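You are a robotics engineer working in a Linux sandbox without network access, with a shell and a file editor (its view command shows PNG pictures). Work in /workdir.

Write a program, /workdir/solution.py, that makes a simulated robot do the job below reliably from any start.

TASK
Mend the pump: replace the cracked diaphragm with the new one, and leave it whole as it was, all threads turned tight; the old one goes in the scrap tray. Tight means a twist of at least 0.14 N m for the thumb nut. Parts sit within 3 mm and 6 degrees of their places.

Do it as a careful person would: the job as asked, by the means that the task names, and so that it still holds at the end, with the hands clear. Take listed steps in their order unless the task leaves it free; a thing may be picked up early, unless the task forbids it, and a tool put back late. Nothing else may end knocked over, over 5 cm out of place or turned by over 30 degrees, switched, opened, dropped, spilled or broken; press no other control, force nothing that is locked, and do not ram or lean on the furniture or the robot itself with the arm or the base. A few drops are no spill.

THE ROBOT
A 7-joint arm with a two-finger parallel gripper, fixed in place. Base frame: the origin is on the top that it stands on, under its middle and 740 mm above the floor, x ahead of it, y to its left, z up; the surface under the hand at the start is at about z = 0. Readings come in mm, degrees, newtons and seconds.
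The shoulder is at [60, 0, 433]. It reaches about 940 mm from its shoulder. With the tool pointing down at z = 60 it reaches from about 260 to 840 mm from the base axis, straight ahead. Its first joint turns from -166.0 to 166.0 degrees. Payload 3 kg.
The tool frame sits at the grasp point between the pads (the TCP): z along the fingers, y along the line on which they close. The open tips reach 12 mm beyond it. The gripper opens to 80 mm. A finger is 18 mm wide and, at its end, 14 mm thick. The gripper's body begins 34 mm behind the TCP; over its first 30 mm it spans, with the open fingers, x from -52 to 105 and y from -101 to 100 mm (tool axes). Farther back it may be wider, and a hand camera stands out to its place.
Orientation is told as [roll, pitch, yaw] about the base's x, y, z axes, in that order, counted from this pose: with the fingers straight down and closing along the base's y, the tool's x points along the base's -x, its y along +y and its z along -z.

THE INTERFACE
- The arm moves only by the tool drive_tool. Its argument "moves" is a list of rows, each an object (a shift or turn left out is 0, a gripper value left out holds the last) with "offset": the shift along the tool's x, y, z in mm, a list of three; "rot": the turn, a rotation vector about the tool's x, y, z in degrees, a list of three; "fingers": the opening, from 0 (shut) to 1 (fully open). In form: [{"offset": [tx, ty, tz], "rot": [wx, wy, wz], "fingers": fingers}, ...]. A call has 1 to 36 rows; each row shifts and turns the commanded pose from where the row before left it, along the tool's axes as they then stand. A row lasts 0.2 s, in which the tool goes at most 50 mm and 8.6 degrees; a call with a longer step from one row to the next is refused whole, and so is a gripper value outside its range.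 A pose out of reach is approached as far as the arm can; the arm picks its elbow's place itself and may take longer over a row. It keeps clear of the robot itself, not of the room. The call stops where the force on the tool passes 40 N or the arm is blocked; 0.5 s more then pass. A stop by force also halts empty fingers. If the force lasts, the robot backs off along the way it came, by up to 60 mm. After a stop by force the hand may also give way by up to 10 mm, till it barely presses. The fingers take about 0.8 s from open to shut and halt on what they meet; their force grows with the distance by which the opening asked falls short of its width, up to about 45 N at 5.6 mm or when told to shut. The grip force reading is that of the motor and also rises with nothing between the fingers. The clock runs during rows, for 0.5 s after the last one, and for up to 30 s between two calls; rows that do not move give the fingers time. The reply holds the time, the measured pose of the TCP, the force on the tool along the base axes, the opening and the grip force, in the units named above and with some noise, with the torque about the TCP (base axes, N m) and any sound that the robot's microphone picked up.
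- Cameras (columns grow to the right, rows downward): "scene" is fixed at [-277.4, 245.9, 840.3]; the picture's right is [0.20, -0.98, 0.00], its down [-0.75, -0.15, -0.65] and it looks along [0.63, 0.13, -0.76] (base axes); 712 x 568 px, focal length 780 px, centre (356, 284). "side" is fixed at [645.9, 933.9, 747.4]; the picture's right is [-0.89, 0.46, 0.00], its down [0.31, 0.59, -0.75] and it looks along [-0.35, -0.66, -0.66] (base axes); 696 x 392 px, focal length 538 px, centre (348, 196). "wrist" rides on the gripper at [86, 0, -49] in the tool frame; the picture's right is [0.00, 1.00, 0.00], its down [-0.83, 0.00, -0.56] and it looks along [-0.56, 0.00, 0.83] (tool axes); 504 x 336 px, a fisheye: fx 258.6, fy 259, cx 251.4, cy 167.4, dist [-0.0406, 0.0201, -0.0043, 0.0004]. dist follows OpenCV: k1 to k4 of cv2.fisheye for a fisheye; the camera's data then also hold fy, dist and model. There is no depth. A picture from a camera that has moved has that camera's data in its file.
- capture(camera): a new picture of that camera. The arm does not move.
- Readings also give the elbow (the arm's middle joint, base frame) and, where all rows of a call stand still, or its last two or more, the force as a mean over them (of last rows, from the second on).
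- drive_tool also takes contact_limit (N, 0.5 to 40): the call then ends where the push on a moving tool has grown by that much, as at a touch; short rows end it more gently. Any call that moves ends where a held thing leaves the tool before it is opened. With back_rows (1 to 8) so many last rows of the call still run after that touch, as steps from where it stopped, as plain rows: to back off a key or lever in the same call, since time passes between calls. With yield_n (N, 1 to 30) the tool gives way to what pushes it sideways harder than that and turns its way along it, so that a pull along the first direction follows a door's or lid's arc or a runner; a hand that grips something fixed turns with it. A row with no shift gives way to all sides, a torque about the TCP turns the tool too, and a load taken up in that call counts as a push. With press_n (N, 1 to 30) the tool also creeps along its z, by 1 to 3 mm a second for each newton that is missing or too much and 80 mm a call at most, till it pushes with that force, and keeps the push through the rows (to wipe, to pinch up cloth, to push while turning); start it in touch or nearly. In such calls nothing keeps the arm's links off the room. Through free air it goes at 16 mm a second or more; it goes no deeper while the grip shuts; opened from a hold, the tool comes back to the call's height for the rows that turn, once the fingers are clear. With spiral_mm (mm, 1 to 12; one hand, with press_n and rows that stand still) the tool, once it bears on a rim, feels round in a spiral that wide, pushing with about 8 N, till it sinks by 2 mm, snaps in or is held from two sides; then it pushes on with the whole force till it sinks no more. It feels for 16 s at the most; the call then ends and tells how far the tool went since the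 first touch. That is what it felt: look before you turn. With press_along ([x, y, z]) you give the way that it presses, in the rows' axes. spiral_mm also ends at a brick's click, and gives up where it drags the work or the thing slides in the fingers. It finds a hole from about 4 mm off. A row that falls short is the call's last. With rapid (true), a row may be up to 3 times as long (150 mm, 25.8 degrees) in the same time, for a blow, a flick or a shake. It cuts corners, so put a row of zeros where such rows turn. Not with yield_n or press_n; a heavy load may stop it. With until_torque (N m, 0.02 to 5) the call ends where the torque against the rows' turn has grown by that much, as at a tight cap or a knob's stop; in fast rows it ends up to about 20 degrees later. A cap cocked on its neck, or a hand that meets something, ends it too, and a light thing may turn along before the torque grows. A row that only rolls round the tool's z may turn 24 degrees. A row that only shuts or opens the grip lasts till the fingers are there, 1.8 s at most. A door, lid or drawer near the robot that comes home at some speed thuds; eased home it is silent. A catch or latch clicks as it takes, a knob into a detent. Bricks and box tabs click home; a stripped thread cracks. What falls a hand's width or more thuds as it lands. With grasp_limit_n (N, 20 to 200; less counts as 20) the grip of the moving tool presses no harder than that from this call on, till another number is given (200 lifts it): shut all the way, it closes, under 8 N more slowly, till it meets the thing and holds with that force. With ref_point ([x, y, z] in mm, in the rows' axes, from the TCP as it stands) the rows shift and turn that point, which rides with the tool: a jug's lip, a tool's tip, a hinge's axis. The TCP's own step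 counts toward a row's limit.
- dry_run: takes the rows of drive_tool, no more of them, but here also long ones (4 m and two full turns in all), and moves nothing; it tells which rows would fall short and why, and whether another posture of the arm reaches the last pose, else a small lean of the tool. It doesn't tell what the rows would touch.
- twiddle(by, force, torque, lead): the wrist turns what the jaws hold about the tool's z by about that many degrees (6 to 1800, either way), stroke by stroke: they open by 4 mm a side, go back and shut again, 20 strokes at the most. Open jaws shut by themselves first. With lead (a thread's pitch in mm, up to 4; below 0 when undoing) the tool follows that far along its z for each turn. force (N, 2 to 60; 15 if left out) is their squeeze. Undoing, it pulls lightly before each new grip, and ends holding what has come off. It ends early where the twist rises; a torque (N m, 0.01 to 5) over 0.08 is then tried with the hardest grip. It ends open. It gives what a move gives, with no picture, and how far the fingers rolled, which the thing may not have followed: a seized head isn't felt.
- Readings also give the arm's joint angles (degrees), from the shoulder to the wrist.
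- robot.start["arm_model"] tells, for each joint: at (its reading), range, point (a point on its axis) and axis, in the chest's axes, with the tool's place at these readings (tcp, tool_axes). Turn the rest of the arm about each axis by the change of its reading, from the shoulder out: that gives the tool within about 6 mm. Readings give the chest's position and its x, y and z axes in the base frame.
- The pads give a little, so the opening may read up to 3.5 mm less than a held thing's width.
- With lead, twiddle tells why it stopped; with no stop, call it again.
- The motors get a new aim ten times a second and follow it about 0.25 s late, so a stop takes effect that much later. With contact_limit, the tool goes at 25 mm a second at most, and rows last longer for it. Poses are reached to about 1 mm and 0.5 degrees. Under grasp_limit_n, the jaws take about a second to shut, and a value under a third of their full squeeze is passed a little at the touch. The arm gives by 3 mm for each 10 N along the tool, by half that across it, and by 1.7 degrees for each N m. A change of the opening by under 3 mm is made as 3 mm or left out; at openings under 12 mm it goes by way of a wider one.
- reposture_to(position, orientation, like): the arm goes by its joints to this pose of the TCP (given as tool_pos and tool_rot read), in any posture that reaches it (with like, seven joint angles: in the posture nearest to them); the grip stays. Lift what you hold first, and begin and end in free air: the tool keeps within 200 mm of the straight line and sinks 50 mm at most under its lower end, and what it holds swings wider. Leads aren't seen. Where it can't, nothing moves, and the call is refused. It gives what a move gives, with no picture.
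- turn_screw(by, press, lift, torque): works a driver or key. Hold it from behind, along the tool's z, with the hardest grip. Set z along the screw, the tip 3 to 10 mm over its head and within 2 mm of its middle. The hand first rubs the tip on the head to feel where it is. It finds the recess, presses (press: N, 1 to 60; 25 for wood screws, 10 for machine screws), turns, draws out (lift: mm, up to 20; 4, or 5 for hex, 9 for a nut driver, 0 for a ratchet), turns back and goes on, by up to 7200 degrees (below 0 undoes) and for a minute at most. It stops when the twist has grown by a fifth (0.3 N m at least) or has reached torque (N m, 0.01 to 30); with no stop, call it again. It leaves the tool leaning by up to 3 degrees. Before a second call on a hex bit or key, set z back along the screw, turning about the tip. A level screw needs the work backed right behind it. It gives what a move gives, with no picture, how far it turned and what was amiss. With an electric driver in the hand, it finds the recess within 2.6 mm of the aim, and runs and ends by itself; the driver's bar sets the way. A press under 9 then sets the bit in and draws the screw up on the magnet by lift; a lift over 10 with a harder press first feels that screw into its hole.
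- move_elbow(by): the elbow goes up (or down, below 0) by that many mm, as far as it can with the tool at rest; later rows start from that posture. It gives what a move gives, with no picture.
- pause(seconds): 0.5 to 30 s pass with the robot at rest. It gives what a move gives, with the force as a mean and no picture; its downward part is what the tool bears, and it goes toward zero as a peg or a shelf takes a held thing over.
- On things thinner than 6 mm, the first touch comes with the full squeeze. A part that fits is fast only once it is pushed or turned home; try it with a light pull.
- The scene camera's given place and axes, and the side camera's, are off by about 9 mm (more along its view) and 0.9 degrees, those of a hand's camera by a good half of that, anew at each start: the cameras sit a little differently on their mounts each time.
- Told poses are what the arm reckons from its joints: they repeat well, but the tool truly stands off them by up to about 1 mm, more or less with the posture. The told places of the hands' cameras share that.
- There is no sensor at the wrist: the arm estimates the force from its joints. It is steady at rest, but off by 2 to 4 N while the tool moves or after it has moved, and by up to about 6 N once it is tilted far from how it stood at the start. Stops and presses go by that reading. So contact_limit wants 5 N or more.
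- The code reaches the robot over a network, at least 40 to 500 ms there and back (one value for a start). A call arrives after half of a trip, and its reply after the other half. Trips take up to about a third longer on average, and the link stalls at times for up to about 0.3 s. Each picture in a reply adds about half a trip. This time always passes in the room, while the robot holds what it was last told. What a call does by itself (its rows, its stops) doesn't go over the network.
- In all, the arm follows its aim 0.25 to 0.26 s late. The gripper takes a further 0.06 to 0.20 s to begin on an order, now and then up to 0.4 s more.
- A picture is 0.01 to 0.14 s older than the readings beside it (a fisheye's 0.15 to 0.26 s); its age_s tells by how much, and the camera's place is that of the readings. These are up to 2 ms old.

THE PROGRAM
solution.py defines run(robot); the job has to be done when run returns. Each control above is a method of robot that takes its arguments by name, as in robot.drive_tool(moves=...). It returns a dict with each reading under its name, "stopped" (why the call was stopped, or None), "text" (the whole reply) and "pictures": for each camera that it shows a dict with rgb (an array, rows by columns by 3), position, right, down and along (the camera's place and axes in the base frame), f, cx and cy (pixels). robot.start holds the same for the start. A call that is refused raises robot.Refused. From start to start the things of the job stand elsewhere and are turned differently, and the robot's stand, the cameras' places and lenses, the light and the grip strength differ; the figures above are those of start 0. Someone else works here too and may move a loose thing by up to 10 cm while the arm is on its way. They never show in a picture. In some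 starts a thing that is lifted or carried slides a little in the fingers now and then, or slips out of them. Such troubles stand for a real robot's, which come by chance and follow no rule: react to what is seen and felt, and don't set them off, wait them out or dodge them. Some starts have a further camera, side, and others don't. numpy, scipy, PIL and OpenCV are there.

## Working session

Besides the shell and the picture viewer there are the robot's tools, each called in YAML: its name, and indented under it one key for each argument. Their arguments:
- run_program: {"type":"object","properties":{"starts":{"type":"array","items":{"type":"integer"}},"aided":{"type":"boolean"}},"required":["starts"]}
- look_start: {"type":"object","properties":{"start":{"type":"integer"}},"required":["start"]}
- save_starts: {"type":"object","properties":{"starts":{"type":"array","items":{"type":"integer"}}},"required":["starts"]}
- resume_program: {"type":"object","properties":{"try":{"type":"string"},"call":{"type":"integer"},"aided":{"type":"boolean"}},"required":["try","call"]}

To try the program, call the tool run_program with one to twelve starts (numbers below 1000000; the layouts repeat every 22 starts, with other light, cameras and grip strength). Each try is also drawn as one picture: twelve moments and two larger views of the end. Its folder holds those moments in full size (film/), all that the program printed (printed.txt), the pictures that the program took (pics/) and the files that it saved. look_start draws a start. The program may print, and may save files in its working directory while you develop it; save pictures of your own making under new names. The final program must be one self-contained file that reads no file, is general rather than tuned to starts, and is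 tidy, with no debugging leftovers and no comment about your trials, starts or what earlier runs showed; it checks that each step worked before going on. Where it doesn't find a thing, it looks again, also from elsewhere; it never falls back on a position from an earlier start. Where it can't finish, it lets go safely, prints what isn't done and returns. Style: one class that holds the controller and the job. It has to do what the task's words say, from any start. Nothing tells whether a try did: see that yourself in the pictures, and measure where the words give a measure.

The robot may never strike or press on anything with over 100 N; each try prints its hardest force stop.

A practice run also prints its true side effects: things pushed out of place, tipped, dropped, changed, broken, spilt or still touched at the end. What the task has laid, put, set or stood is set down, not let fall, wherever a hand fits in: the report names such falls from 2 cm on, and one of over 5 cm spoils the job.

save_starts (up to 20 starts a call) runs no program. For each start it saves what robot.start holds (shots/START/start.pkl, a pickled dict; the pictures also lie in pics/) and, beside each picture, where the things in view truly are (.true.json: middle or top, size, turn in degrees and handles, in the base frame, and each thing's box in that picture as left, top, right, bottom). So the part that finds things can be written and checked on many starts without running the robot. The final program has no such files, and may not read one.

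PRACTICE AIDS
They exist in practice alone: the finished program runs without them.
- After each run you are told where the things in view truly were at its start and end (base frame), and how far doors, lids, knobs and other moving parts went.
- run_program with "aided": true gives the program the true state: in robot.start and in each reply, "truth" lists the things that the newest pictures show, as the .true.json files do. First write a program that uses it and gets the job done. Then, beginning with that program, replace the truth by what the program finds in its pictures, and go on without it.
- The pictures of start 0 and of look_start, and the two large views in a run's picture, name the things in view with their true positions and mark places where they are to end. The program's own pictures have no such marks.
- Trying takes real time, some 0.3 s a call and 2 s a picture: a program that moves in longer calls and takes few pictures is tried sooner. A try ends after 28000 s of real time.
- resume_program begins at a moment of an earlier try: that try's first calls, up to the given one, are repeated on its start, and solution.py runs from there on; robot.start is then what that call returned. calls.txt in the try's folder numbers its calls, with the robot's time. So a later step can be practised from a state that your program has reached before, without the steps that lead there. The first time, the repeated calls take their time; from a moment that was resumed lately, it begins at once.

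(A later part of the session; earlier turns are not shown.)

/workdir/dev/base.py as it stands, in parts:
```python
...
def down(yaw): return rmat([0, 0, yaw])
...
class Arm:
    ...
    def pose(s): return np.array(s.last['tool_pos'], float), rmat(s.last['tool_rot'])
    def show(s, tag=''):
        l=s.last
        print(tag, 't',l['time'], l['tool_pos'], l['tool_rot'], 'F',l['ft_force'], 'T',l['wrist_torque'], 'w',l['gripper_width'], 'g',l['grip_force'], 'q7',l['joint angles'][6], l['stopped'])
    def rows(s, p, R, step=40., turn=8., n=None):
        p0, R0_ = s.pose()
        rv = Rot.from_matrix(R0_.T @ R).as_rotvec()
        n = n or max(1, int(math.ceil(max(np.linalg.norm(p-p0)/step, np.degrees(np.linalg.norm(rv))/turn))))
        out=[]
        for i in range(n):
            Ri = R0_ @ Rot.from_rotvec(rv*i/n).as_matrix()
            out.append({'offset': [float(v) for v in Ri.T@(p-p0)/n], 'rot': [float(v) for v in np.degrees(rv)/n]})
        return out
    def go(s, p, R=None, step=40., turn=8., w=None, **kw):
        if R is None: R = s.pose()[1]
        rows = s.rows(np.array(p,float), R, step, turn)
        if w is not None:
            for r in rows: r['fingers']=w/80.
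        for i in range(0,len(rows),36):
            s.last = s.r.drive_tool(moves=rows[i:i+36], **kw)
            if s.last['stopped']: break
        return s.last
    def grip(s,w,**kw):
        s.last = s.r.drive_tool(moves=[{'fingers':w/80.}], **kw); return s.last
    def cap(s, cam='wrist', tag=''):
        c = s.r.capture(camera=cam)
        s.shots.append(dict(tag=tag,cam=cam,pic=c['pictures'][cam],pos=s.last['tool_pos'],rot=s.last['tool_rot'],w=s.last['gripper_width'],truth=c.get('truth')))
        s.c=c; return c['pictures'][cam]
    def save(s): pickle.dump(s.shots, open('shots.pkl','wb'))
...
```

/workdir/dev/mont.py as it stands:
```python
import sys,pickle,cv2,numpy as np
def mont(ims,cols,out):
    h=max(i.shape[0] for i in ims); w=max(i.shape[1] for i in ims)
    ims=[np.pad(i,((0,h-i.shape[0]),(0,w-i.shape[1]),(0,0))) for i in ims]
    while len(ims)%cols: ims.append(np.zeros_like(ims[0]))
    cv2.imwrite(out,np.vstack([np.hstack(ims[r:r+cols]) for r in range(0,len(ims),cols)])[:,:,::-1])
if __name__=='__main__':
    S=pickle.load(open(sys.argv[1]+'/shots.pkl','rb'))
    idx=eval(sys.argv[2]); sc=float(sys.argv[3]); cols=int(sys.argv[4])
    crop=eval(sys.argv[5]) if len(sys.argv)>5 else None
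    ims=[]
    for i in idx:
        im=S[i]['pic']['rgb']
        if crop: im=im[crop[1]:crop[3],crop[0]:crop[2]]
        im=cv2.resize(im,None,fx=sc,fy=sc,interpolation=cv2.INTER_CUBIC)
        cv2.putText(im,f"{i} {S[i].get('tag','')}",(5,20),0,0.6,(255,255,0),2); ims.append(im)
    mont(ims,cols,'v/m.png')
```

View /workdir/v/m.png

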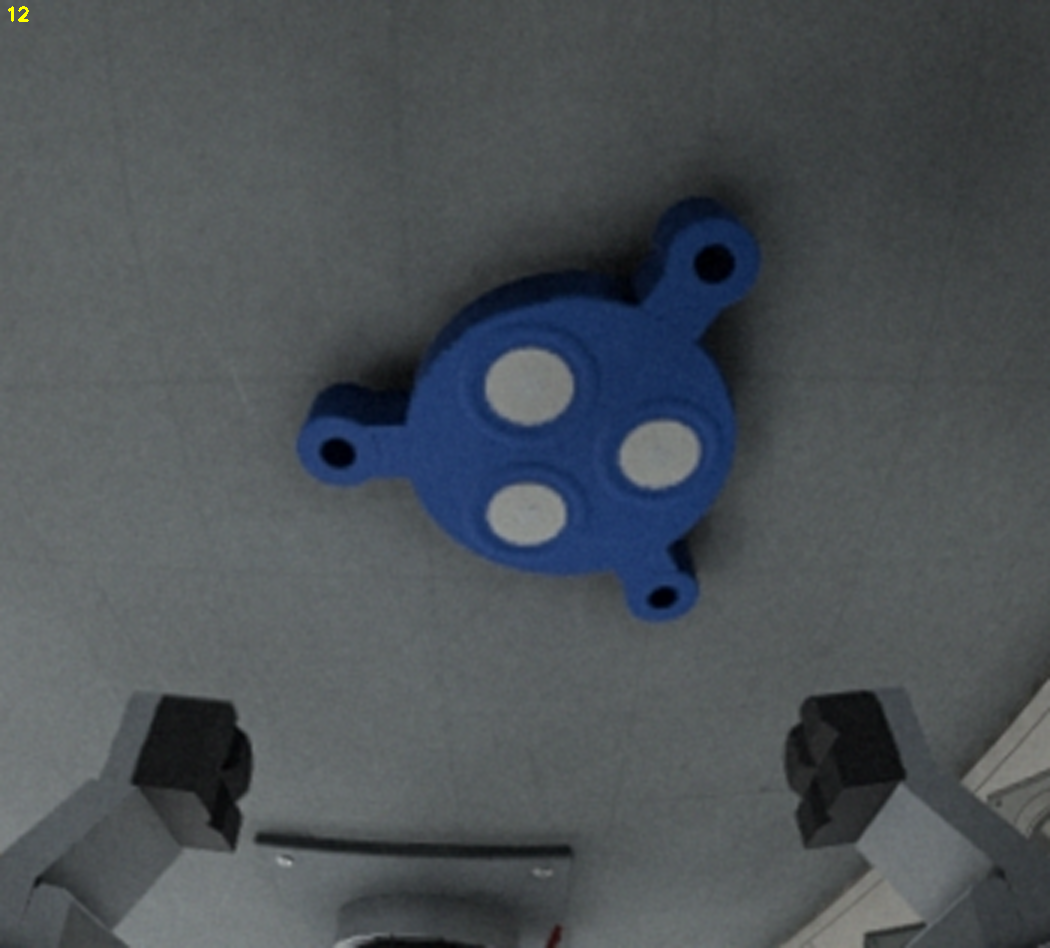

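```bash
cd /workdir; ls -la --time-style=full-iso runs/005_start5 runs/005_start5/pics | cut -c30- | grep -v json; cat runs/005_start5/calls.txt | cut -c1-200; python3 dev/mont.py runs/005_start5 "[1,2,3,5]" 2.5 2 "(110,100,400,336)"
```

```text
096 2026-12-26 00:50:17.446334181 +0000 .
096 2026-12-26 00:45:21.258321688 +0000 ..
234 1970-01-01 00:00:00.000000000 +0000 calls.txt
096 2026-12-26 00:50:17.438334181 +0000 film
925 1970-01-01 00:00:00.000000000 +0000 film.png
096 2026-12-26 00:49:46.533028126 +0000 pics
749 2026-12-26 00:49:46.534332877 +0000 printed.txt
619 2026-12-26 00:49:46.541790123 +0000 shots.pkl
222 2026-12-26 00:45:21.266440943 +0000 solution.py



96 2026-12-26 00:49:46.533028126 +0000 .
96 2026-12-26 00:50:17.446334181 +0000 ..
27 1970-01-01 00:00:00.000000000 +0000 000_scene.png
11 1970-01-01 00:00:00.000000000 +0000 000_side.png
40 1970-01-01 00:00:00.000000000 +0000 000_wrist.png
12 1970-01-01 00:00:00.000000000 +0000 003_wrist.png
23 1970-01-01 00:00:00.000000000 +0000 005_wrist.png
16 1970-01-01 00:00:00.000000000 +0000 008_wrist.png
75 1970-01-01 00:00:00.000000000 +0000 011_wrist.png
68 1970-01-01 00:00:00.000000000 +0000 014_wrist.png
44 1970-01-01 00:00:00.000000000 +0000 017_wrist.png
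1 2.0 s drive_tool
2 3.3 s drive_tool
3 3.4 s capture
4 4.7 s drive_tool
5 4.9 s capture
6 6.2 s drive_tool
7 6.3 s capture
8 66.1 s twiddle
9 66.2 s capture
10 127.0 s twiddle
11 127.1 s capture
12 187.1 s twiddle
13 187.2 s capture
```

View /workdir/v/m.png

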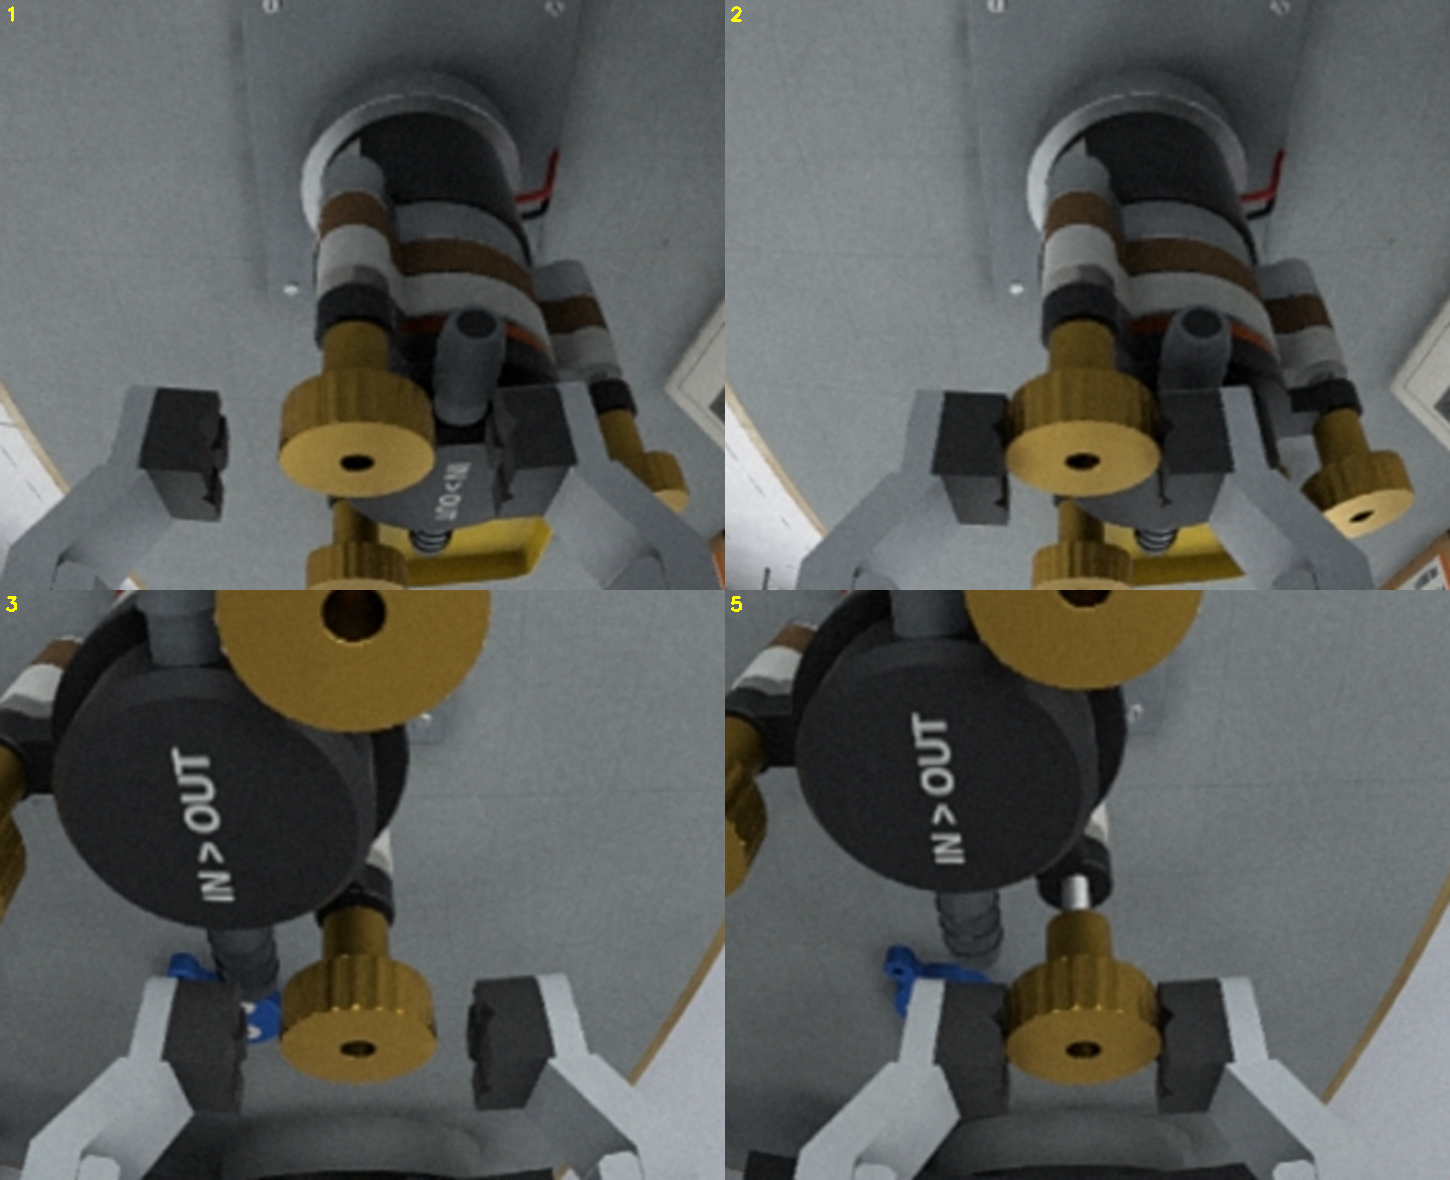

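```bash
cd /workdir; cat dev/base.py > solution.py; cat >> solution.py <<'EOF'
import time
def tr(a,name):
    return [(t['centre'],t['yaw'],t['tilt']) for t in a.last['truth'] if t['name']==name]
def run(robot):
    a=Arm(robot)
    def D(rows,**k):
        a.last=robot.drive_tool(moves=rows,**k); return a.last
    a.go([465,-5,250],down(0)); a.show('a')
    for i in range(3): a.go([465,-5,250],down(0)); a.show('same')
    for i in range(2): D([{}]); a.show('zero')
    for i in range(5): D([{'offset':[-0.2,0,0]}]); a.show('+x .2')
    for i in range(3): D([{'offset':[0.2,0,0]}]); a.show('-x .2')
    for i in range(3): D([{'rot':[0,0,-0.3]}]); a.show('yaw .3')
    a.go([465,-5,170],down(-100),w=36); a.show()
    a.go([465,-5,145],down(-100),step=10); a.show()
    a.go([465,-5,145],down(-100),step=10); a.show()
    z=145
    for k in range(8):
        t0=time.time()
        D([{'fingers':0}]+[{'rot':[0,0,-24],'offset':[0,0,-0.8*24/360]}]*12+[{}]); a.show('undo'); z+=0.64
        if k>=4:
            D([{'offset':[0,0,-1.5]}]*2+[{},{}]); a.show('  pull'); a.cap(); print('   ',[(t['centre'],t['yaw'],t['tilt']) for t in a.c['truth'] if t['name']=='thumb nut'])
            if a.last['ft_force'][2]>-5: break
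            D([{'offset':[0,0,1.5]}]*2)
        D([{'fingers':33/80}]+[{'rot':[0,0,24]}]*12); a.show('  back')
        a.go([465,-5,z],down(-100)); a.show('  fix'); print(time.time()-t0)
    D([{'offset':[0,0,-3]}]*6); a.show('  lift'); a.cap()
    a.save()
EOF
```

```text
(no output)
```

run_program:
  starts: [5]
  aided: true

```text
start 5: the program ran to its end; ended at 94 s after 55 calls; force stops 0; side effects: dp nut1 is still touched; picture: runs/006_start5/film.png
truly, at the start (base frame, mm): new diaphragm middle [264.0, 51.0, 6.0], turned 179.0 degrees; valve plate middle [500.0, 25.0, 100.0], turned 0.0 degrees; seal ring middle [500.0, 15.0, 107.0], turned 0.0 degrees; pump head middle [500.0, 25.0, 121.0], turned 0.0 degrees; thumb nut middle [500.0, 55.0, 131.0], turned 0.0 degrees; thumb nut middle [465.0, -5.0, 131.0], turned 0.0 degrees; thumb nut middle [535.0, -5.0, 131.0], turned 0.0 degrees; cracked diaphragm middle [500.0, 25.0, 86.0], turned 0.0 degrees; scrap top [800.0, 65.0, 4.0], turned 3.0 degrees; leaflet middle [458.0, 295.0, 133.0], turned -9.0 degrees
truly, at the end (base frame, mm): new diaphragm middle [264.0, 51.0, 6.0], turned 179.0 degrees; valve plate middle [500.0, 25.0, 100.0], turned 0.0 degrees; seal ring middle [500.0, 15.0, 107.0], turned 0.0 degrees; pump head middle [500.0, 25.0, 121.0], turned 0.0 degrees; thumb nut middle [500.0, 55.0, 131.0], turned 0.0 degrees; thumb nut middle [465.0, -5.0, 156.0], turned 143.0 degrees; thumb nut middle [535.0, -5.0, 131.0], turned 0.0 degrees; cracked diaphragm middle [500.0, 25.0, 86.0], turned 0.0 degrees; scrap top [800.0, 65.0, 4.0], turned 3.0 degrees; leaflet middle [458.0, 295.0, 133.0], turned -9.0 degrees; scrap tray middle [800.0, 65.0, 14.0], turned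 3.0 degrees
0.05] w 33.0 g 0.0 q7 86.7 None
  fix t 53.6 [465.0, -5.2, 148.1] [0.0, 0.0, -99.4] F [-0.1, -1.1, -2.0] T [0.19, -0.08, -0.07] w 33.0 g 0.1 q7 86.3 None
13.963316440582275
undo t 57.4 [465.6, -5.1, 148.8] [0.2, 0.2, -171.7] F [-0.7, -0.6, -0.9] T [-0.03, -0.14, -0.06] w 23.8 g 39.1 q7 -153.5 None
  pull t 58.9 [465.6, -5.1, 148.8] [0.2, 0.2, -171.8] F [2.5, -0.1, -10.6] T [-0.07, -0.2, -0.06] w 23.8 g 39.1 q7 -153.4 None
    [([500.0, 55.0, 131.0], 0.0, 0), ([465.0, -5.0, 134.0], -1.0, 0), ([535.0, -5.0, 131.0], 0.0, 0)]
  back t 63.6 [465.4, -5.0, 149.2] [0.0, -0.1, -100.0] F [0.3, 0.0, -1.7] T [-0.15, 0.17, -0.01] w 32.6 g 0.0 q7 89.1 None
  fix t 64.4 [465.4, -5.2, 147.8] [0.0, -0.1, -99.5] F [0.8, 0.3, -1.9] T [0.03, 0.21, 0.02] w 32.6 g 0.1 q7 88.6 None
21.112088203430176
undo t 68.1 [465.5, -5.2, 148.6] [0.2, -0.1, -171.5] F [0.6, 0.7, -3.7] T [-0.14, 0.05, 0.02] w 23.8 g 39.2 q7 -153.7 None
  pull t 69.7 [465.5, -5.3, 148.6] [0.2, -0.1, -171.5] F [1.7, 1.4, -12.2] T [-0.16, 0.03, 0.03] w 23.8 g 39.7 q7 -153.8 None
    [([500.0, 55.0, 131.0], 0.0, 0), ([465.0, -5.0, 134.0], -72.0, 0), ([535.0, -5.0, 131.0], 0.0, 0)]
  back t 74.4 [465.1, -5.0, 149.2] [0.1, 0.0, -99.9] F [0.1, 0.0, -0.1] T [0.03, 0.07, -0.03] w 32.6 g 0.1 q7 89.2 None
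  fix t 75.2 [464.8, -5.1, 149.0] [0.1, -0.1, -99.4] F [0.3, -0.3, -0.2] T [-0.08, 0.11, -0.01] w 32.6 g 0.0 q7 88.9 None
22.825541257858276
undo t 78.9 [465.3, -5.3, 149.9] [0.1, 0.1, -171.7] F [1.4, -1.1, -1.6] T [0.08, 0.21, 0.09] w 24.1 g 39.5 q7 -153.9 None
  pull t 80.3 [465.3, -5.3, 149.9] [0.1, 0.1, -171.8] F [3.8, -0.3, -9.8] T [0.07, 0.17, 0.09] w 24.1 g 38.9 q7 -153.9 None
    [([500.0, 55.0, 131.0], 0.0, 0), ([465.0, -5.0, 135.0], -144.0, 0), ([535.0, -5.0, 131.0], 0.0, 0)]
  back t 85.1 [465.0, -5.1, 149.9] [-0.1, -0.2, -100.1] F [-1.5, -0.6, 0.2] T [0.01, -0.06, -0.06] w 33.0 g 0.1 q7 90.0 None
  fix t 86.0 [464.5, -5.2, 150.0] [-0.1, -0.2, -99.8] F [-1.4, -1.1, -0.2] T [0.1, -0.06, -0.01] w 33.0 g 0.1 q7 89.7 None
21.382437229156494
undo t 89.8 [465.0, -4.8, 150.5] [0.2, -0.1, -171.7] F [-0.7, -0.4, -1.7] T [0.2, -0.13, -0.11] w 23.5 g 39.0 q7 -152.9 None
  pull t 91.2 [464.9, -4.9, 153.5] [0.2, -0.1, -171.8] F [-0.6, -0.4, -3.1] T [0.13, 0.06, -0.15] w 23.5 g 38.8 q7 -153.7 None
    [([500.0, 55.0, 131.0], 0.0, 0), ([465.0, -5.0, 139.0], 143.0, 0), ([535.0, -5.0, 131.0], 0.0, 0)]
  lift t 93.3 [464.8, -5.2, 171.5] [0.2, -0.1, -171.8] F [-1.1, -1.1, -2.3] T [0.21, -0.15, 0.0] w 23.5 g 39.0 q7 -158.5 None
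```

```bash
cd /workdir; head -34 runs/006_start5/printed.txt | cut -c1-150
```

```text
a t 2.0 [464.5, -5.0, 249.9] [0.2, 0.0, 0.0] F [0.4, 0.7, 0.2] T [-0.03, 0.28, -0.01] w 79.9 g 0.0 q7 0.4 None
same t 2.9 [465.5, -5.0, 250.0] [0.0, 0.0, -0.1] F [1.0, 1.0, 0.1] T [0.11, 0.22, -0.05] w 79.9 g 0.0 q7 0.8 None
same t 3.7 [465.5, -5.0, 250.0] [0.0, 0.0, -0.1] F [1.1, 1.0, 0.1] T [0.1, 0.22, -0.05] w 79.9 g 0.1 q7 0.8 None
same t 4.6 [464.0, -4.7, 250.0] [0.0, -0.1, -0.1] F [1.1, 1.0, 0.2] T [0.02, 0.24, 0.09] w 79.9 g 0.0 q7 0.9 None
zero t 5.4 [464.0, -4.8, 249.9] [0.0, 0.0, -0.1] F [1.0, 0.9, 0.2] T [0.02, 0.23, 0.08] w 79.9 g 0.1 q7 0.8 None
zero t 6.3 [464.0, -4.8, 250.0] [0.0, 0.0, -0.1] F [1.0, 0.9, 0.1] T [0.02, 0.23, 0.08] w 79.9 g 0.1 q7 0.8 None
+x .2 t 7.2 [464.0, -4.8, 249.9] [0.0, 0.0, -0.1] F [1.0, 0.9, 0.2] T [0.02, 0.23, 0.08] w 79.9 g 0.0 q7 0.8 None
+x .2 t 8.0 [465.0, -5.1, 250.1] [0.0, 0.0, -0.1] F [0.4, 0.2, -0.4] T [0.13, 0.18, 0.09] w 79.9 g 0.1 q7 0.8 None
+x .2 t 8.9 [465.0, -5.2, 250.1] [0.0, 0.0, -0.1] F [0.4, 0.3, -0.3] T [0.13, 0.18, 0.09] w 79.9 g 0.0 q7 0.8 None
+x .2 t 9.7 [465.0, -5.2, 250.1] [0.0, 0.0, -0.1] F [0.4, 0.2, -0.3] T [0.14, 0.18, 0.09] w 79.9 g 0.0 q7 0.8 None
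+x .2 t 10.6 [465.0, -5.2, 250.1] [0.0, 0.0, -0.1] F [0.3, 0.3, -0.2] T [0.14, 0.16, 0.09] w 79.9 g 0.0 q7 0.8 None
-x .2 t 11.4 [465.0, -5.2, 250.1] [0.0, 0.0, -0.1] F [0.4, 0.3, -0.3] T [0.13, 0.17, 0.09] w 79.9 g 0.0 q7 0.8 None
-x .2 t 12.3 [465.0, -5.2, 250.1] [0.0, 0.0, -0.1] F [0.5, 0.2, -0.4] T [0.14, 0.17, 0.09] w 79.9 g 0.1 q7 0.8 None
-x .2 t 13.1 [465.0, -5.2, 250.1] [0.0, 0.0, -0.1] F [0.5, 0.3, -0.3] T [0.13, 0.18, 0.1] w 79.9 g 0.1 q7 0.8 None
yaw .3 t 14.0 [465.0, -5.1, 250.1] [0.0, 0.0, 0.4] F [0.3, 0.4, -0.1] T [0.05, 0.19, 0.11] w 79.9 g 0.0 q7 0.3 None
yaw .3 t 14.8 [465.0, -5.2, 250.0] [0.0, 0.0, 1.0] F [0.8, 0.4, -0.1] T [-0.03, 0.22, 0.08] w 79.9 g 0.0 q7 -0.2 None
yaw .3 t 15.7 [465.0, -5.2, 250.0] [0.0, 0.0, 0.9] F [0.8, 0.5, 0.0] T [-0.04, 0.22, 0.08] w 79.9 g 0.1 q7 -0.2 None
 t 18.9 [464.9, -5.0, 169.7] [0.0, -0.1, -99.8] F [-0.1, -0.4, -0.8] T [-0.01, 0.03, 0.0] w 35.7 g 0.1 q7 90.9 None
 t 20.2 [465.2, -5.6, 144.9] [-0.1, -0.1, -100.0] F [0.4, -0.1, -2.1] T [0.04, 0.2, -0.03] w 35.7 g 0.0 q7 87.5 None
 t 21.0 [465.1, -4.1, 144.8] [0.0, -0.1, -100.0] F [0.6, -0.5, -2.5] T [0.34, 0.14, 0.0] w 35.7 g 0.0 q7 87.8 None
undo t 24.7 [466.0, -4.9, 145.8] [0.2, 0.3, -171.8] F [2.8, -2.4, -2.5] T [0.15, 0.05, 0.09] w 23.8 g 38.8 q7 -152.1 None
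  back t 28.3 [464.9, -4.1, 146.3] [0.1, 0.3, -100.3] F [0.3, -0.7, -1.3] T [0.06, -0.03, 0.04] w 32.6 g 0.0 q7 85.4 None
  fix t 29.3 [464.7, -5.8, 144.9] [0.1, -0.2, -99.7] F [-0.3, -0.7, -1.0] T [-0.02, 0.06, 0.15] w 32.6 g 0.0 q7 85.6 None
22.32194471359253
undo t 33.1 [464.6, -5.3, 146.8] [0.1, 0.0, -171.3] F [0.1, 2.1, -0.1] T [-0.19, 0.01, 0.02] w 24.1 g 38.5 q7 -153.5 None
  back t 36.6 [464.8, -5.5, 146.7] [0.2, 0.0, -100.0] F [-0.6, -0.9, -1.2] T [0.13, -0.06, 0.03] w 33.0 g 0.0 q7 85.9 None
  fix t 37.5 [465.7, -5.2, 146.6] [-0.2, -0.4, -99.7] F [-0.8, -0.8, -1.4] T [0.1, -0.09, 0.1] w 33.0 g 0.1 q7 86.8 None
18.41378664970398
undo t 41.1 [465.5, -5.0, 147.1] [0.2, -0.1, -171.6] F [-0.8, 0.3, -0.9] T [-0.08, -0.08, 0.05] w 23.5 g 39.2 q7 -153.4 None
  back t 44.6 [465.0, -4.8, 147.4] [-0.2, -0.1, -100.1] F [0.2, -1.1, -1.1] T [0.15, 0.12, -0.01] w 33.7 g 0.0 q7 86.9 None
  fix t 45.4 [465.1, -4.8, 147.5] [-0.2, -0.1, -99.4] F [0.0, -1.2, -1.1] T [0.14, 0.09, -0.03] w 33.7 g 0.0 q7 86.5 None
19.32950520515442
undo t 49.0 [465.4, -5.1, 148.3] [0.1, 0.2, -171.5] F [-1.6, -1.7, -1.7] T [0.2, -0.12, -0.11] w 24.1 g 39.9 q7 -153.4 None
  back t 52.7 [465.0, -5.1, 148.2] [0.1, 0.1, -100.0] F [-0.1, -0.8, -1.9] T [0.13, -0.12, -0.05] w 33.0 g 0.0 q7 86.7 None
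```

```bash
cd /workdir; cat > dev/tools.py <<'EOF'
import pickle,json,glob,numpy as np,cv2
from mont import mont
def load(s):
    d=pickle.load(open(f'/workdir/shots/{s}/start.pkl','rb'))
    T={}
    for f in glob.glob(f'/workdir/shots/{s}/pics/*.true.json'):
        for t in json.load(open(f))['things']:
            T.setdefault(t['name'],{})[tuple(t.get('centre',t.get('top')))]=t
    T={k:list(v.values()) for k,v in T.items()}
    return d,T
def pump_true(T):
    h=T['pump head'][0]; y=np.radians(h['yaw'])
    if len(T['thumb nut'])==3: c=np.mean([t['centre'][:2] for t in T['thumb nut']],0)
    else: c=np.array(h['centre'][:2])-9.75*np.array([-np.sin(y),np.cos(y)])
    return c,h['yaw']
def project(p,X):
    C=np.array([p['right'],p['down'],p['along']]); q=(X-np.array(p['position']))@C.T
    if p.get('model')=='fisheye':
        r=np.hypot(q[...,0],q[...,1])+1e-9; th=np.arctan2(r,q[...,2]); k=p['dist']; t2=th*th
        d=th*(1+t2*(k[0]+t2*(k[1]+t2*(k[2]+t2*k[3]))))/r
        return np.stack([p['cx']+p['f']*d*q[...,0],p['cy']+p['fy']*d*q[...,1]],-1)
    z=np.maximum(q[...,2],1e-3)
    return np.stack([p['cx']+p['f']*q[...,0]/z,p['cy']+p['f']*q[...,1]/z],-1)
def ortho(p,c,yaw,xr,yr,res,z=0):
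    xs=np.arange(xr[0],xr[1],res); ys=np.arange(yr[1],yr[0],-res); X,Y=np.meshgrid(xs,ys); a=np.radians(yaw)
    W=np.stack([c[0]+X*np.cos(a)-Y*np.sin(a),c[1]+X*np.sin(a)+Y*np.cos(a),0*X+z],-1)
    uv=project(p,W).astype(np.float32)
    return cv2.remap(p['rgb'],uv[...,0],uv[...,1],cv2.INTER_CUBIC)
EOF
cd dev; python3 - <<'EOF'
from tools import *
for s in range(22):
    d,T=load(s); c,y=pump_true(T); a=np.radians(y); R=np.array([[np.cos(a),np.sin(a)],[-np.sin(a),np.cos(a)]])
    L=T.get('leaflet') or (load(s+22)[1].get('leaflet') if s<18 else None)
    nd=R@(np.array(T['new diaphragm'][0]['centre'][:2])-c)
    print(s,'yaw',y,'robot',(R@-c).round(),'new',nd.round(),round(np.linalg.norm(nd)),'tray',(R@(np.array(T['scrap'][0]['top'][:2])-c)).round(),'leaf',((R@(np.array(L[0]['centre'][:2])-c)).round(),L[0]['yaw']-y) if L else None)
ims=[]
for s in (0,5,8,13):
    d,T=load(s); c,y=pump_true(T)
    for cam in ('scene','side'):
        im=ortho(d['pictures'][cam],c,y,(-700,700),(-400,500),2)
        for g in range(-700,700,100): cv2.line(im,((g+700)//2,0),((g+700)//2,450),(255,0,0) if g==0 else (0,200,200),1)
        for g in range(-400,500,100): cv2.line(im,(0,(500-g)//2),(700,(500-g)//2),(255,0,0) if g==0 else (0,200,200),1)
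        ims.append(im)
mont(ims,2,'../v/m.png')
EOF
```

```text
0 yaw -135.0 robot [550. -15.] new [117. -32.] 122 tray [300.  50.] leaf (array([-60., 236.]), -2.0)
1 yaw 45.0 robot [-450. -115.] new [  28. -114.] 117 tray [300.  49.] leaf (array([-16., 193.]), -1.0)
2 yaw -135.0 robot [ 550. -115.] new [-294.   29.] 296 tray [301.  49.] leaf (array([ 33., 251.]), 2.0)
3 yaw -135.0 robot [ 550. -115.] new [144.  -4.] 144 tray [301.  49.] leaf (array([-45., 285.]), -8.0)
4 yaw 45.0 robot [-400.   35.] new [-191. -140.] 237 tray [300.  50.] leaf (array([ 81., 268.]), 10.0)
5 yaw 0.0 robot [-500.  -15.] new [-236.   36.] 239 tray [300.  50.] leaf (array([-42., 280.]), -9.0)
6 yaw 0.0 robot [-350. -115.] new [86. 82.] 119 tray [300.  50.] leaf (array([ 13., 330.]), 4.0)
7 yaw -135.0 robot [550. -15.] new [-127.   10.] 127 tray [300.  50.] leaf (array([-60., 288.]), 17.0)
8 yaw -135.0 robot [550.  85.] new [ 14. 107.] 107 tray [301.  51.] leaf None
9 yaw 0.0 robot [-500.  -15.] new [-237.  -76.] 249 tray [300.  50.] leaf (array([ 51., 301.]), 4.0)
10 yaw -135.0 robot [ 550. -115.] new [-216.  -29.] 218 tray [301.  49.] leaf (array([114., 237.]), -2.0)
11 yaw -135.0 robot [ 550. -115.] new [-153. -103.] 184 tray [301.  49.] leaf (array([-54., 291.]), 17.0)
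12 yaw -135.0 robot [550. -15.] new [-136.  -14.] 136 tray [300.  50.] leaf None
13 yaw 45.0 robot [-501.  -15.] new [-139.  -34.] 143 tray [300.  50.] leaf (array([127., 325.]), -3.0)
14 yaw -135.0 robot [ 550. -115.] new [ 40. 105.] 112 tray [301.  49.] leaf (array([ 71., 300.]), -3.0)
15 yaw -135.0 robot [ 550. -115.] new [-262.   10.] 263 tray [301.  49.] leaf (array([-24., 296.]), 11.0)
16 yaw 0.0 robot [-450.   85.] new [-155.  -40.] 160 tray [300.  50.] leaf None
17 yaw -135.0 robot [550. -15.] new [-113.  -36.] 119 tray [300.  50.] leaf (array([-25., 276.]), 9.0)
18 yaw 45.0 robot [-400.  -65.] new [  39. -138.] 143 tray [300.  49.] leaf (array([ 51., 298.]), 9.0)
19 yaw 0.0 robot [-350. -115.] new [-49. 107.] 118 tray [300.  50.] leaf (array([-10., 326.]), 5.0)
20 yaw 90.0 robot [-500.   85.] new [-153.   73.] 170 tray [300.  50.] leaf (array([-22., 307.]), 7.0)
21 yaw 45.0 robot [-400.  -65.] new [127.  19.] 128 tray [300.  49.] leaf None
```

View /workdir/v/m.png

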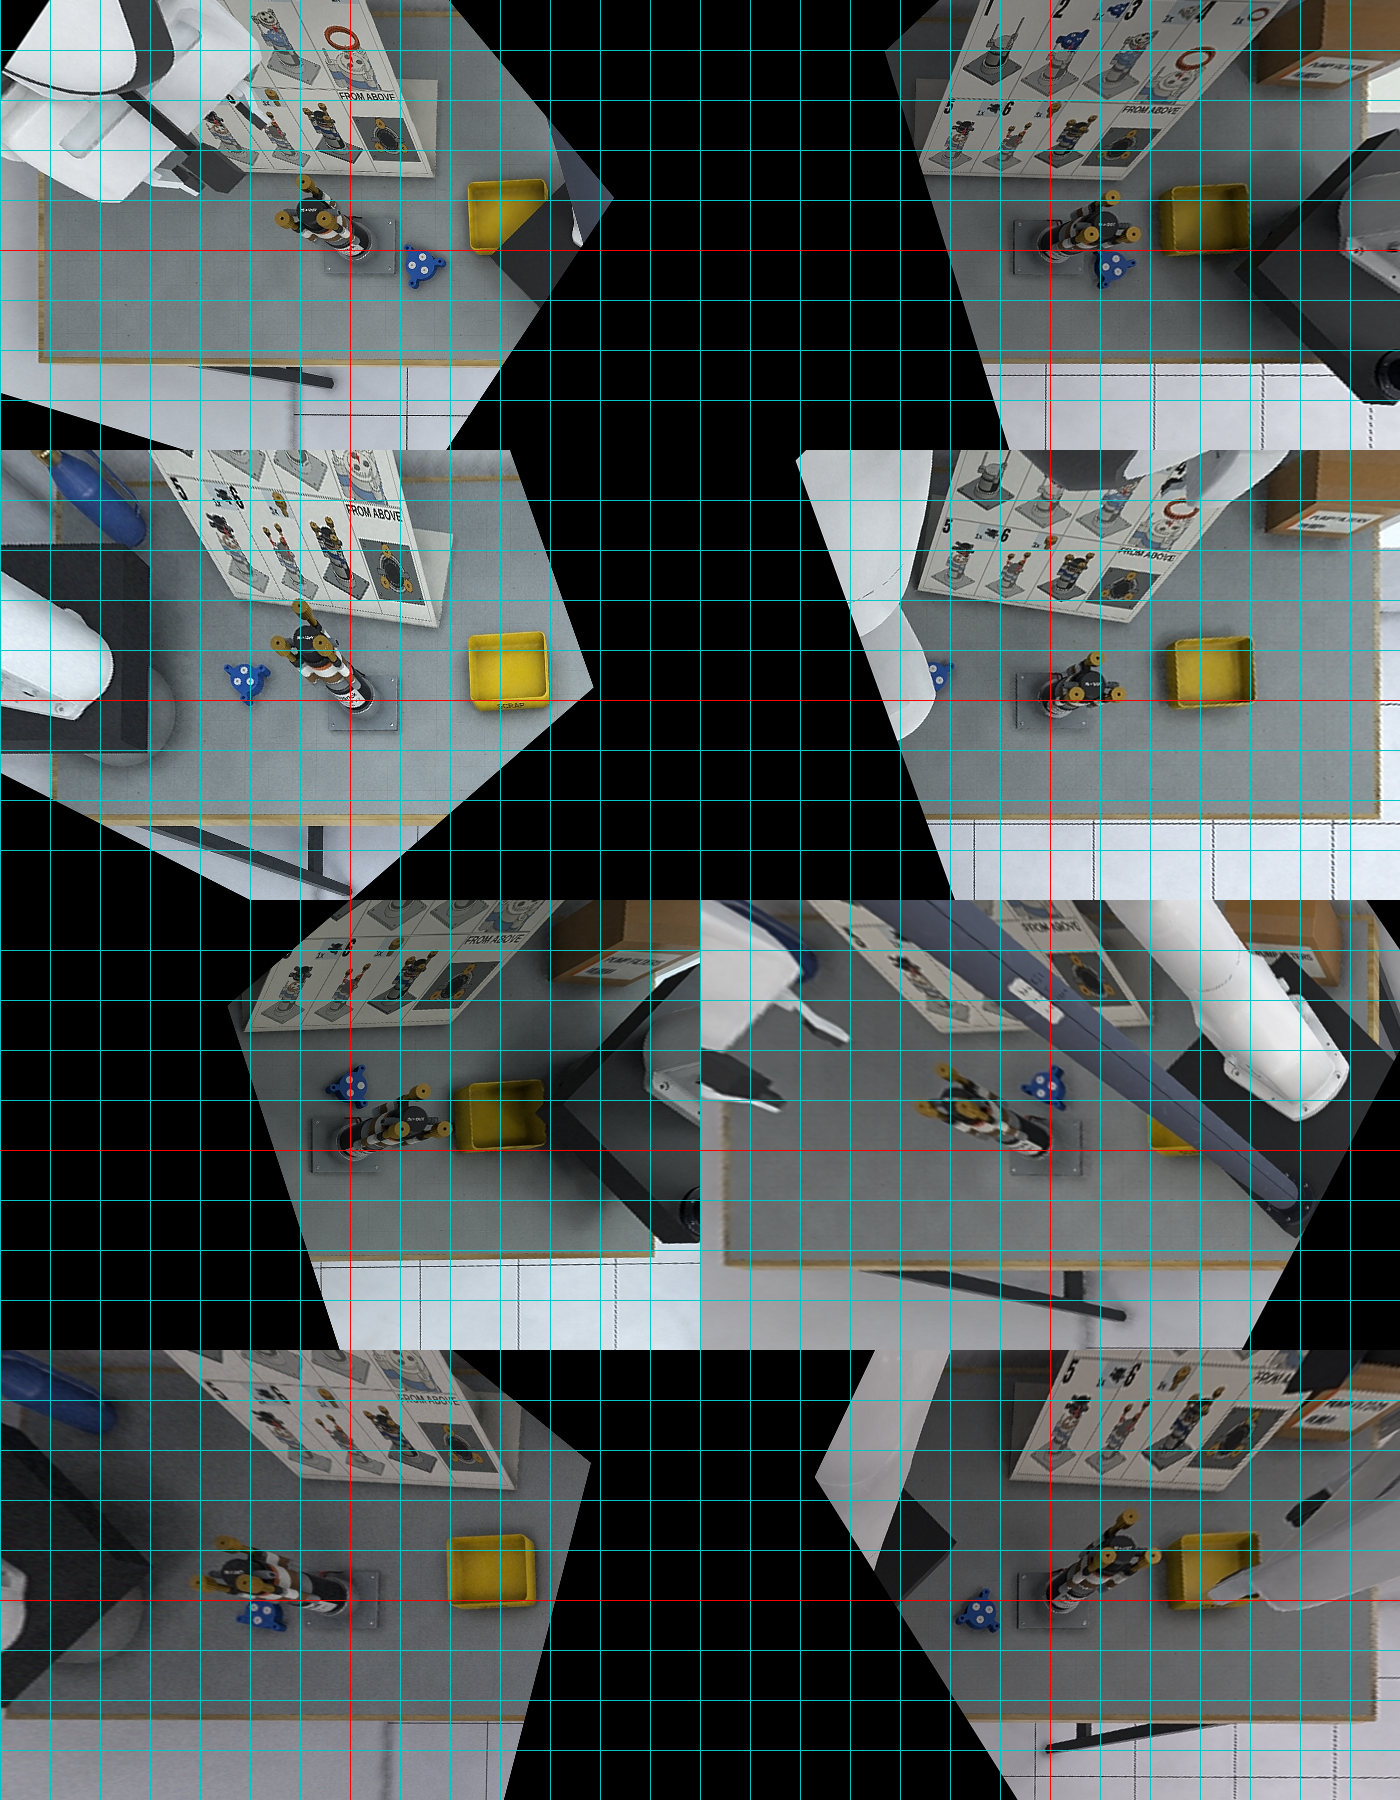

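```bash
cd /workdir/dev; python3 - <<'EOF'
from tools import *
ims=[]
for s in (2,5,7,12,6,21):
    d,T=load(s)
    im=ortho(d['pictures']['scene'],(0,0),0,(-300,300),(-300,300),1.2,z=100)
    im=np.clip((im/255.)**0.6*255,0,255).astype(np.uint8)
    for g in range(-300,300,100):
        cv2.line(im,(int((g+300)/1.2),0),(int((g+300)/1.2),500),(255,0,0) if g==0 else (0,200,200),1)
        cv2.line(im,(0,int((300-g)/1.2)),(700,int((300-g)/1.2)),(255,0,0) if g==0 else (0,200,200),1)
    ims.append(im)
mont(ims,3,'../v/m.png')
EOF
```

```text
(no output)
```

View /workdir/v/m.png

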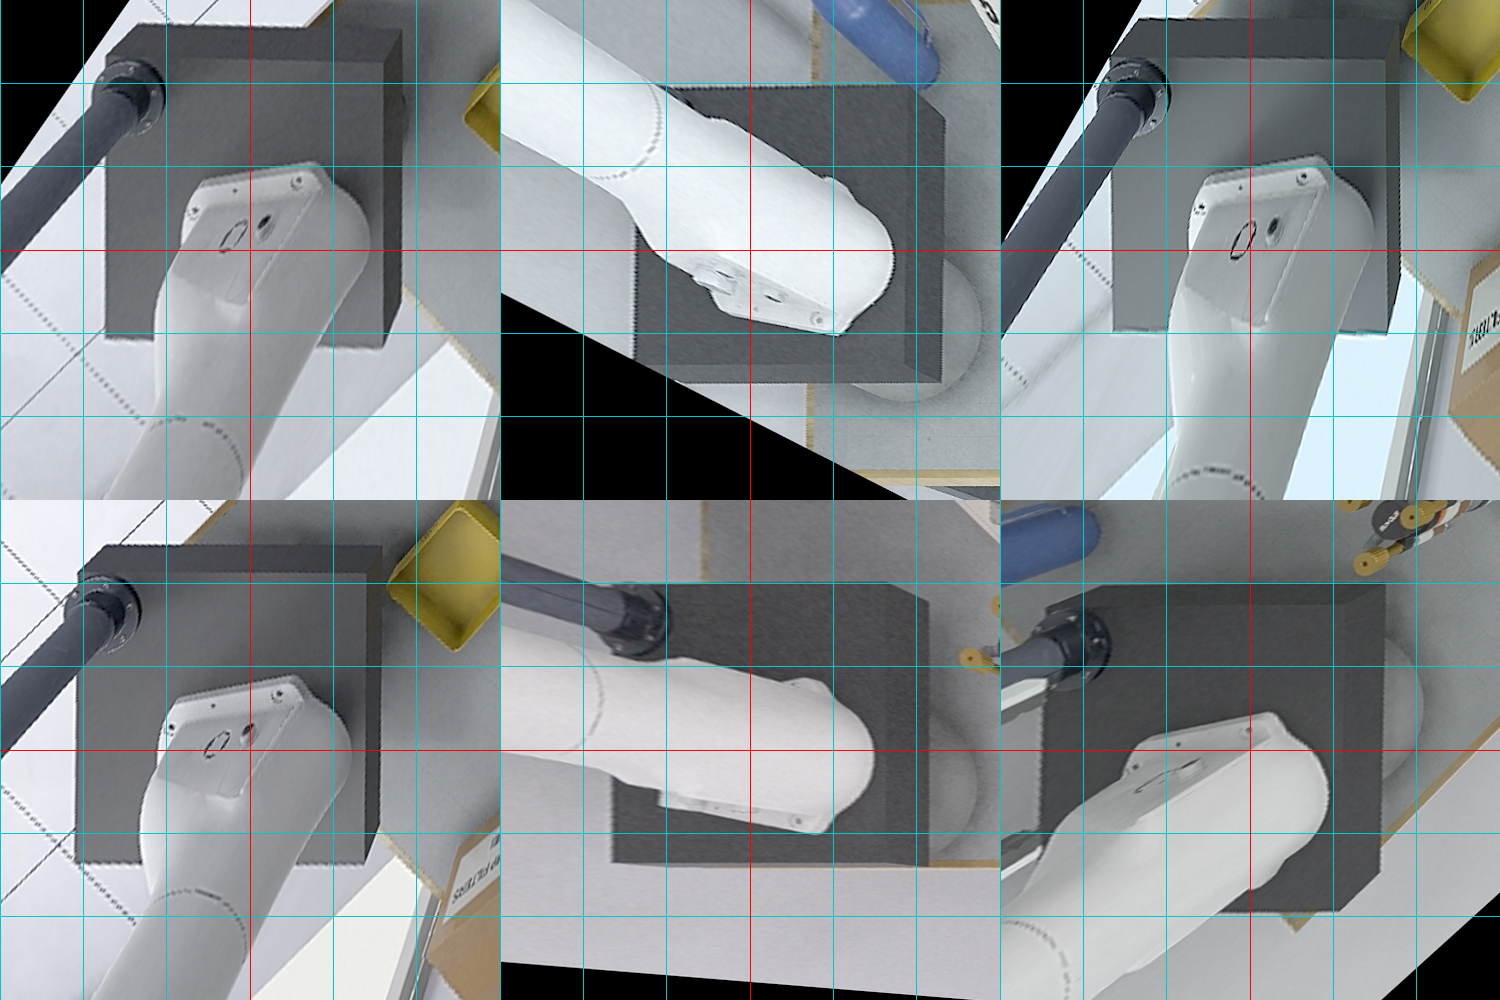

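```bash
cd /workdir/dev; python3 - <<'EOF'
from tools import *
ims=[]
for s,cam in ((8,'scene'),(30,'scene'),(30,'side'),(30,'wrist')):
    d,T=load(s); p=d['pictures'][cam]
    im=np.clip((p['rgb']/255.)**0.6*255,0,255).astype(np.uint8).copy()
    for z,col in ((100,(255,0,0)),):
        P=np.array([[160,200,z],[160,-130,z],[-170,-130,z],[-170,200,z],[160,200,z]],float)
        P=np.vstack([np.linspace(P[i],P[i+1],20) for i in range(4)])
        cv2.polylines(im,[project(p,P).astype(np.int32)],False,col,1)
    print(p['position'])
    ims.append(im)
mont(ims,2,'../v/m.png')
EOF
```

```text
[ 588.4 1002.2  652.1]
[518.7 986.7 720.3]
[-202.7  -22.3  809.4]
[-96.8 388.3 372.7]
```

View /workdir/v/m.png

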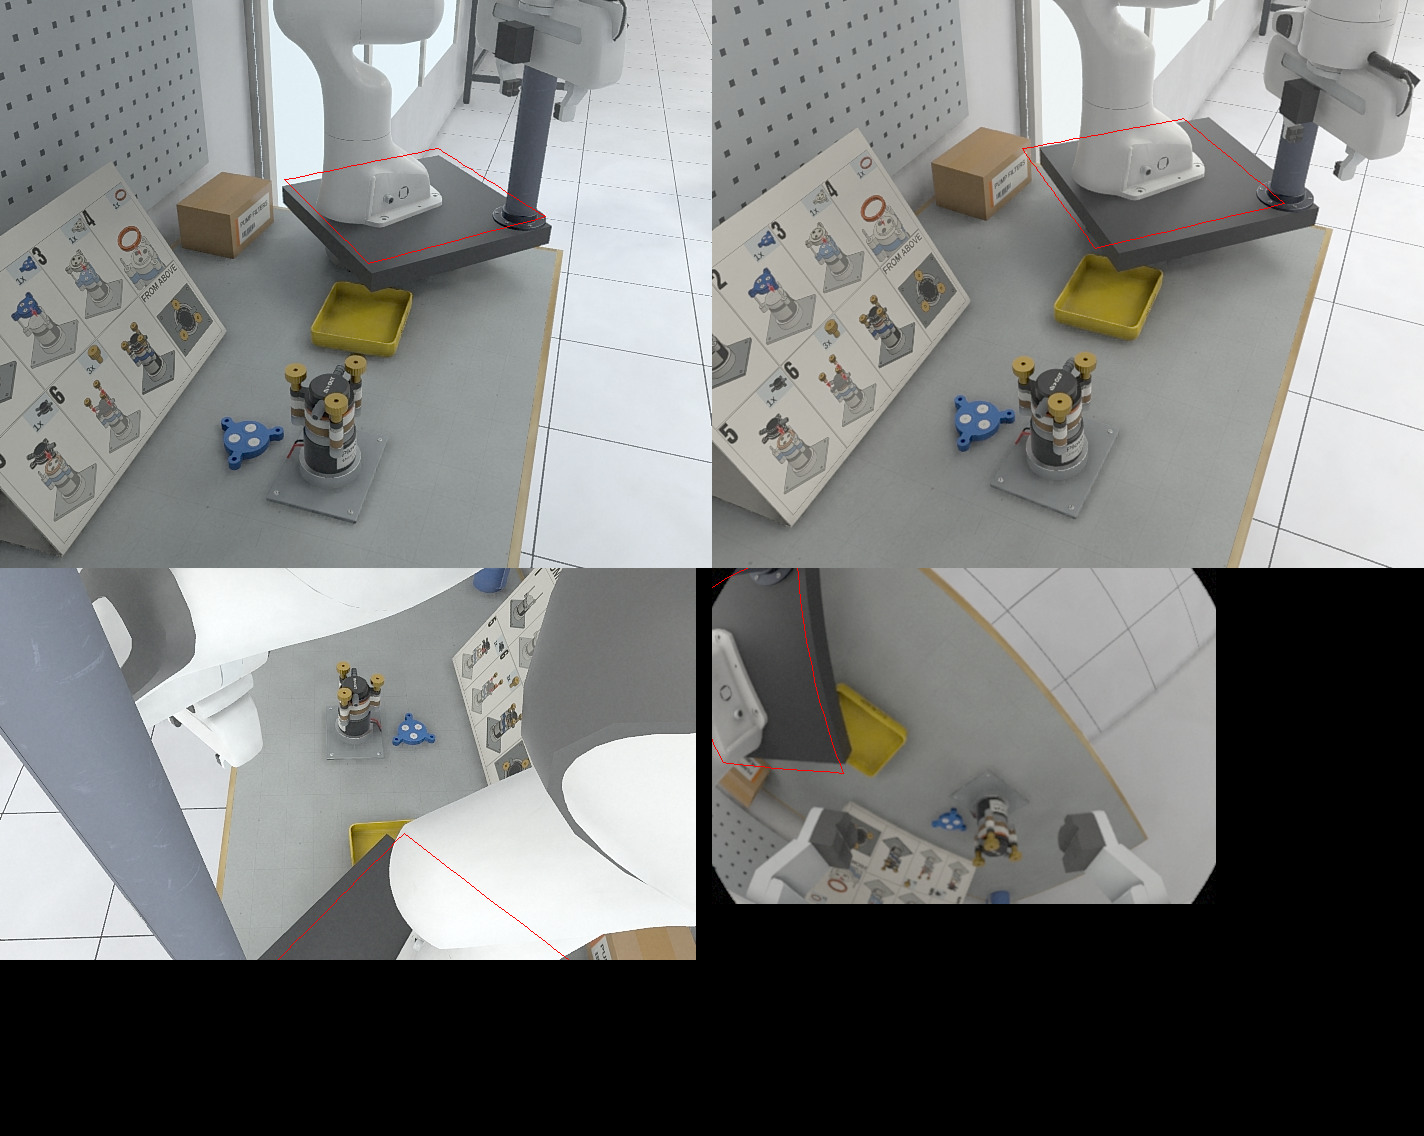

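```bash
cd /workdir; python3 - <<'EOF'
t=open('dev/base.py').read()
t=t.replace("p0, R0_ = s.pose()\n","p0, R0_ = s.p, s.R\n")
t=t.replace("if R is None: R = s.pose()[1]","if R is None: R = s.R")
t=t.replace("""            s.last = s.r.drive_tool(moves=rows[i:i+36], **kw)
""","""            s.D(rows[i:i+36], **kw)
""")
t=t.replace("    def grip(s,w","""    def D(s, rows, **kw):
        s.last = s.r.drive_tool(moves=rows, **kw)
        for r in rows:
            s.p = s.p + s.R@np.array(r.get('offset',[0,0,0]),float); s.R = s.R@Rot.from_rotvec(r.get('rot',[0,0,0]),degrees=True).as_matrix()
        if s.last['stopped'] or 'press_n' in kw or 'yield_n' in kw: s.p,s.R=s.pose()
        return s.last
    def extra(s): return s.last['text'].split('chest axes')[-1].split('\\n',1)[1:] 
    def grip(s,w""")
open('dev/base.py','w').write(t)
EOF
cat dev/base.py > solution.py; cat >> solution.py <<'EOF'
import time
def run(robot):
    a=Arm(robot)
    print(time.time())
    sc=robot.start['pictures']['scene']
    a.go([250,420,300],down(60)); a.show()
    for tgt in ([152,201,17],[175,225,17],[195,205,17],[152,245,17],[100,150,105],[215,260,17]):
      for yaw in (-135,180):
        b=Arm(robot); b.p,b.R=a.p,a.R
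        rows=b.rows(np.array(tgt[:2]+[250.]),down(yaw),n=1); b.p,b.R=np.array(tgt[:2]+[250.]),down(yaw)
        rows+=b.rows(np.array(tgt,float),down(yaw),n=1)
        r=robot.dry_run(moves=rows); print(tgt,yaw,r['text'][:400])
    p=np.array([400,600,330.])
    for yaw in (20,65,110,155,200):
        a.go(p,down(yaw)); a.show(); a.cap('scene')
    for k,(n,d) in enumerate(((10,24),(10,-24),(10,25.8),(5,-51.6),(4,64.5))):
        t=a.last['time']
        try:
            a.D([{'rot':[0,0,d]}]*n,**({'rapid':True} if k>1 else {})); a.show(f'{d} {a.last["time"]-t:.2f}')
        except robot.Refused as e: print(e)
    a.save()
    print(time.time())
EOF
```

```text
(no output)
```

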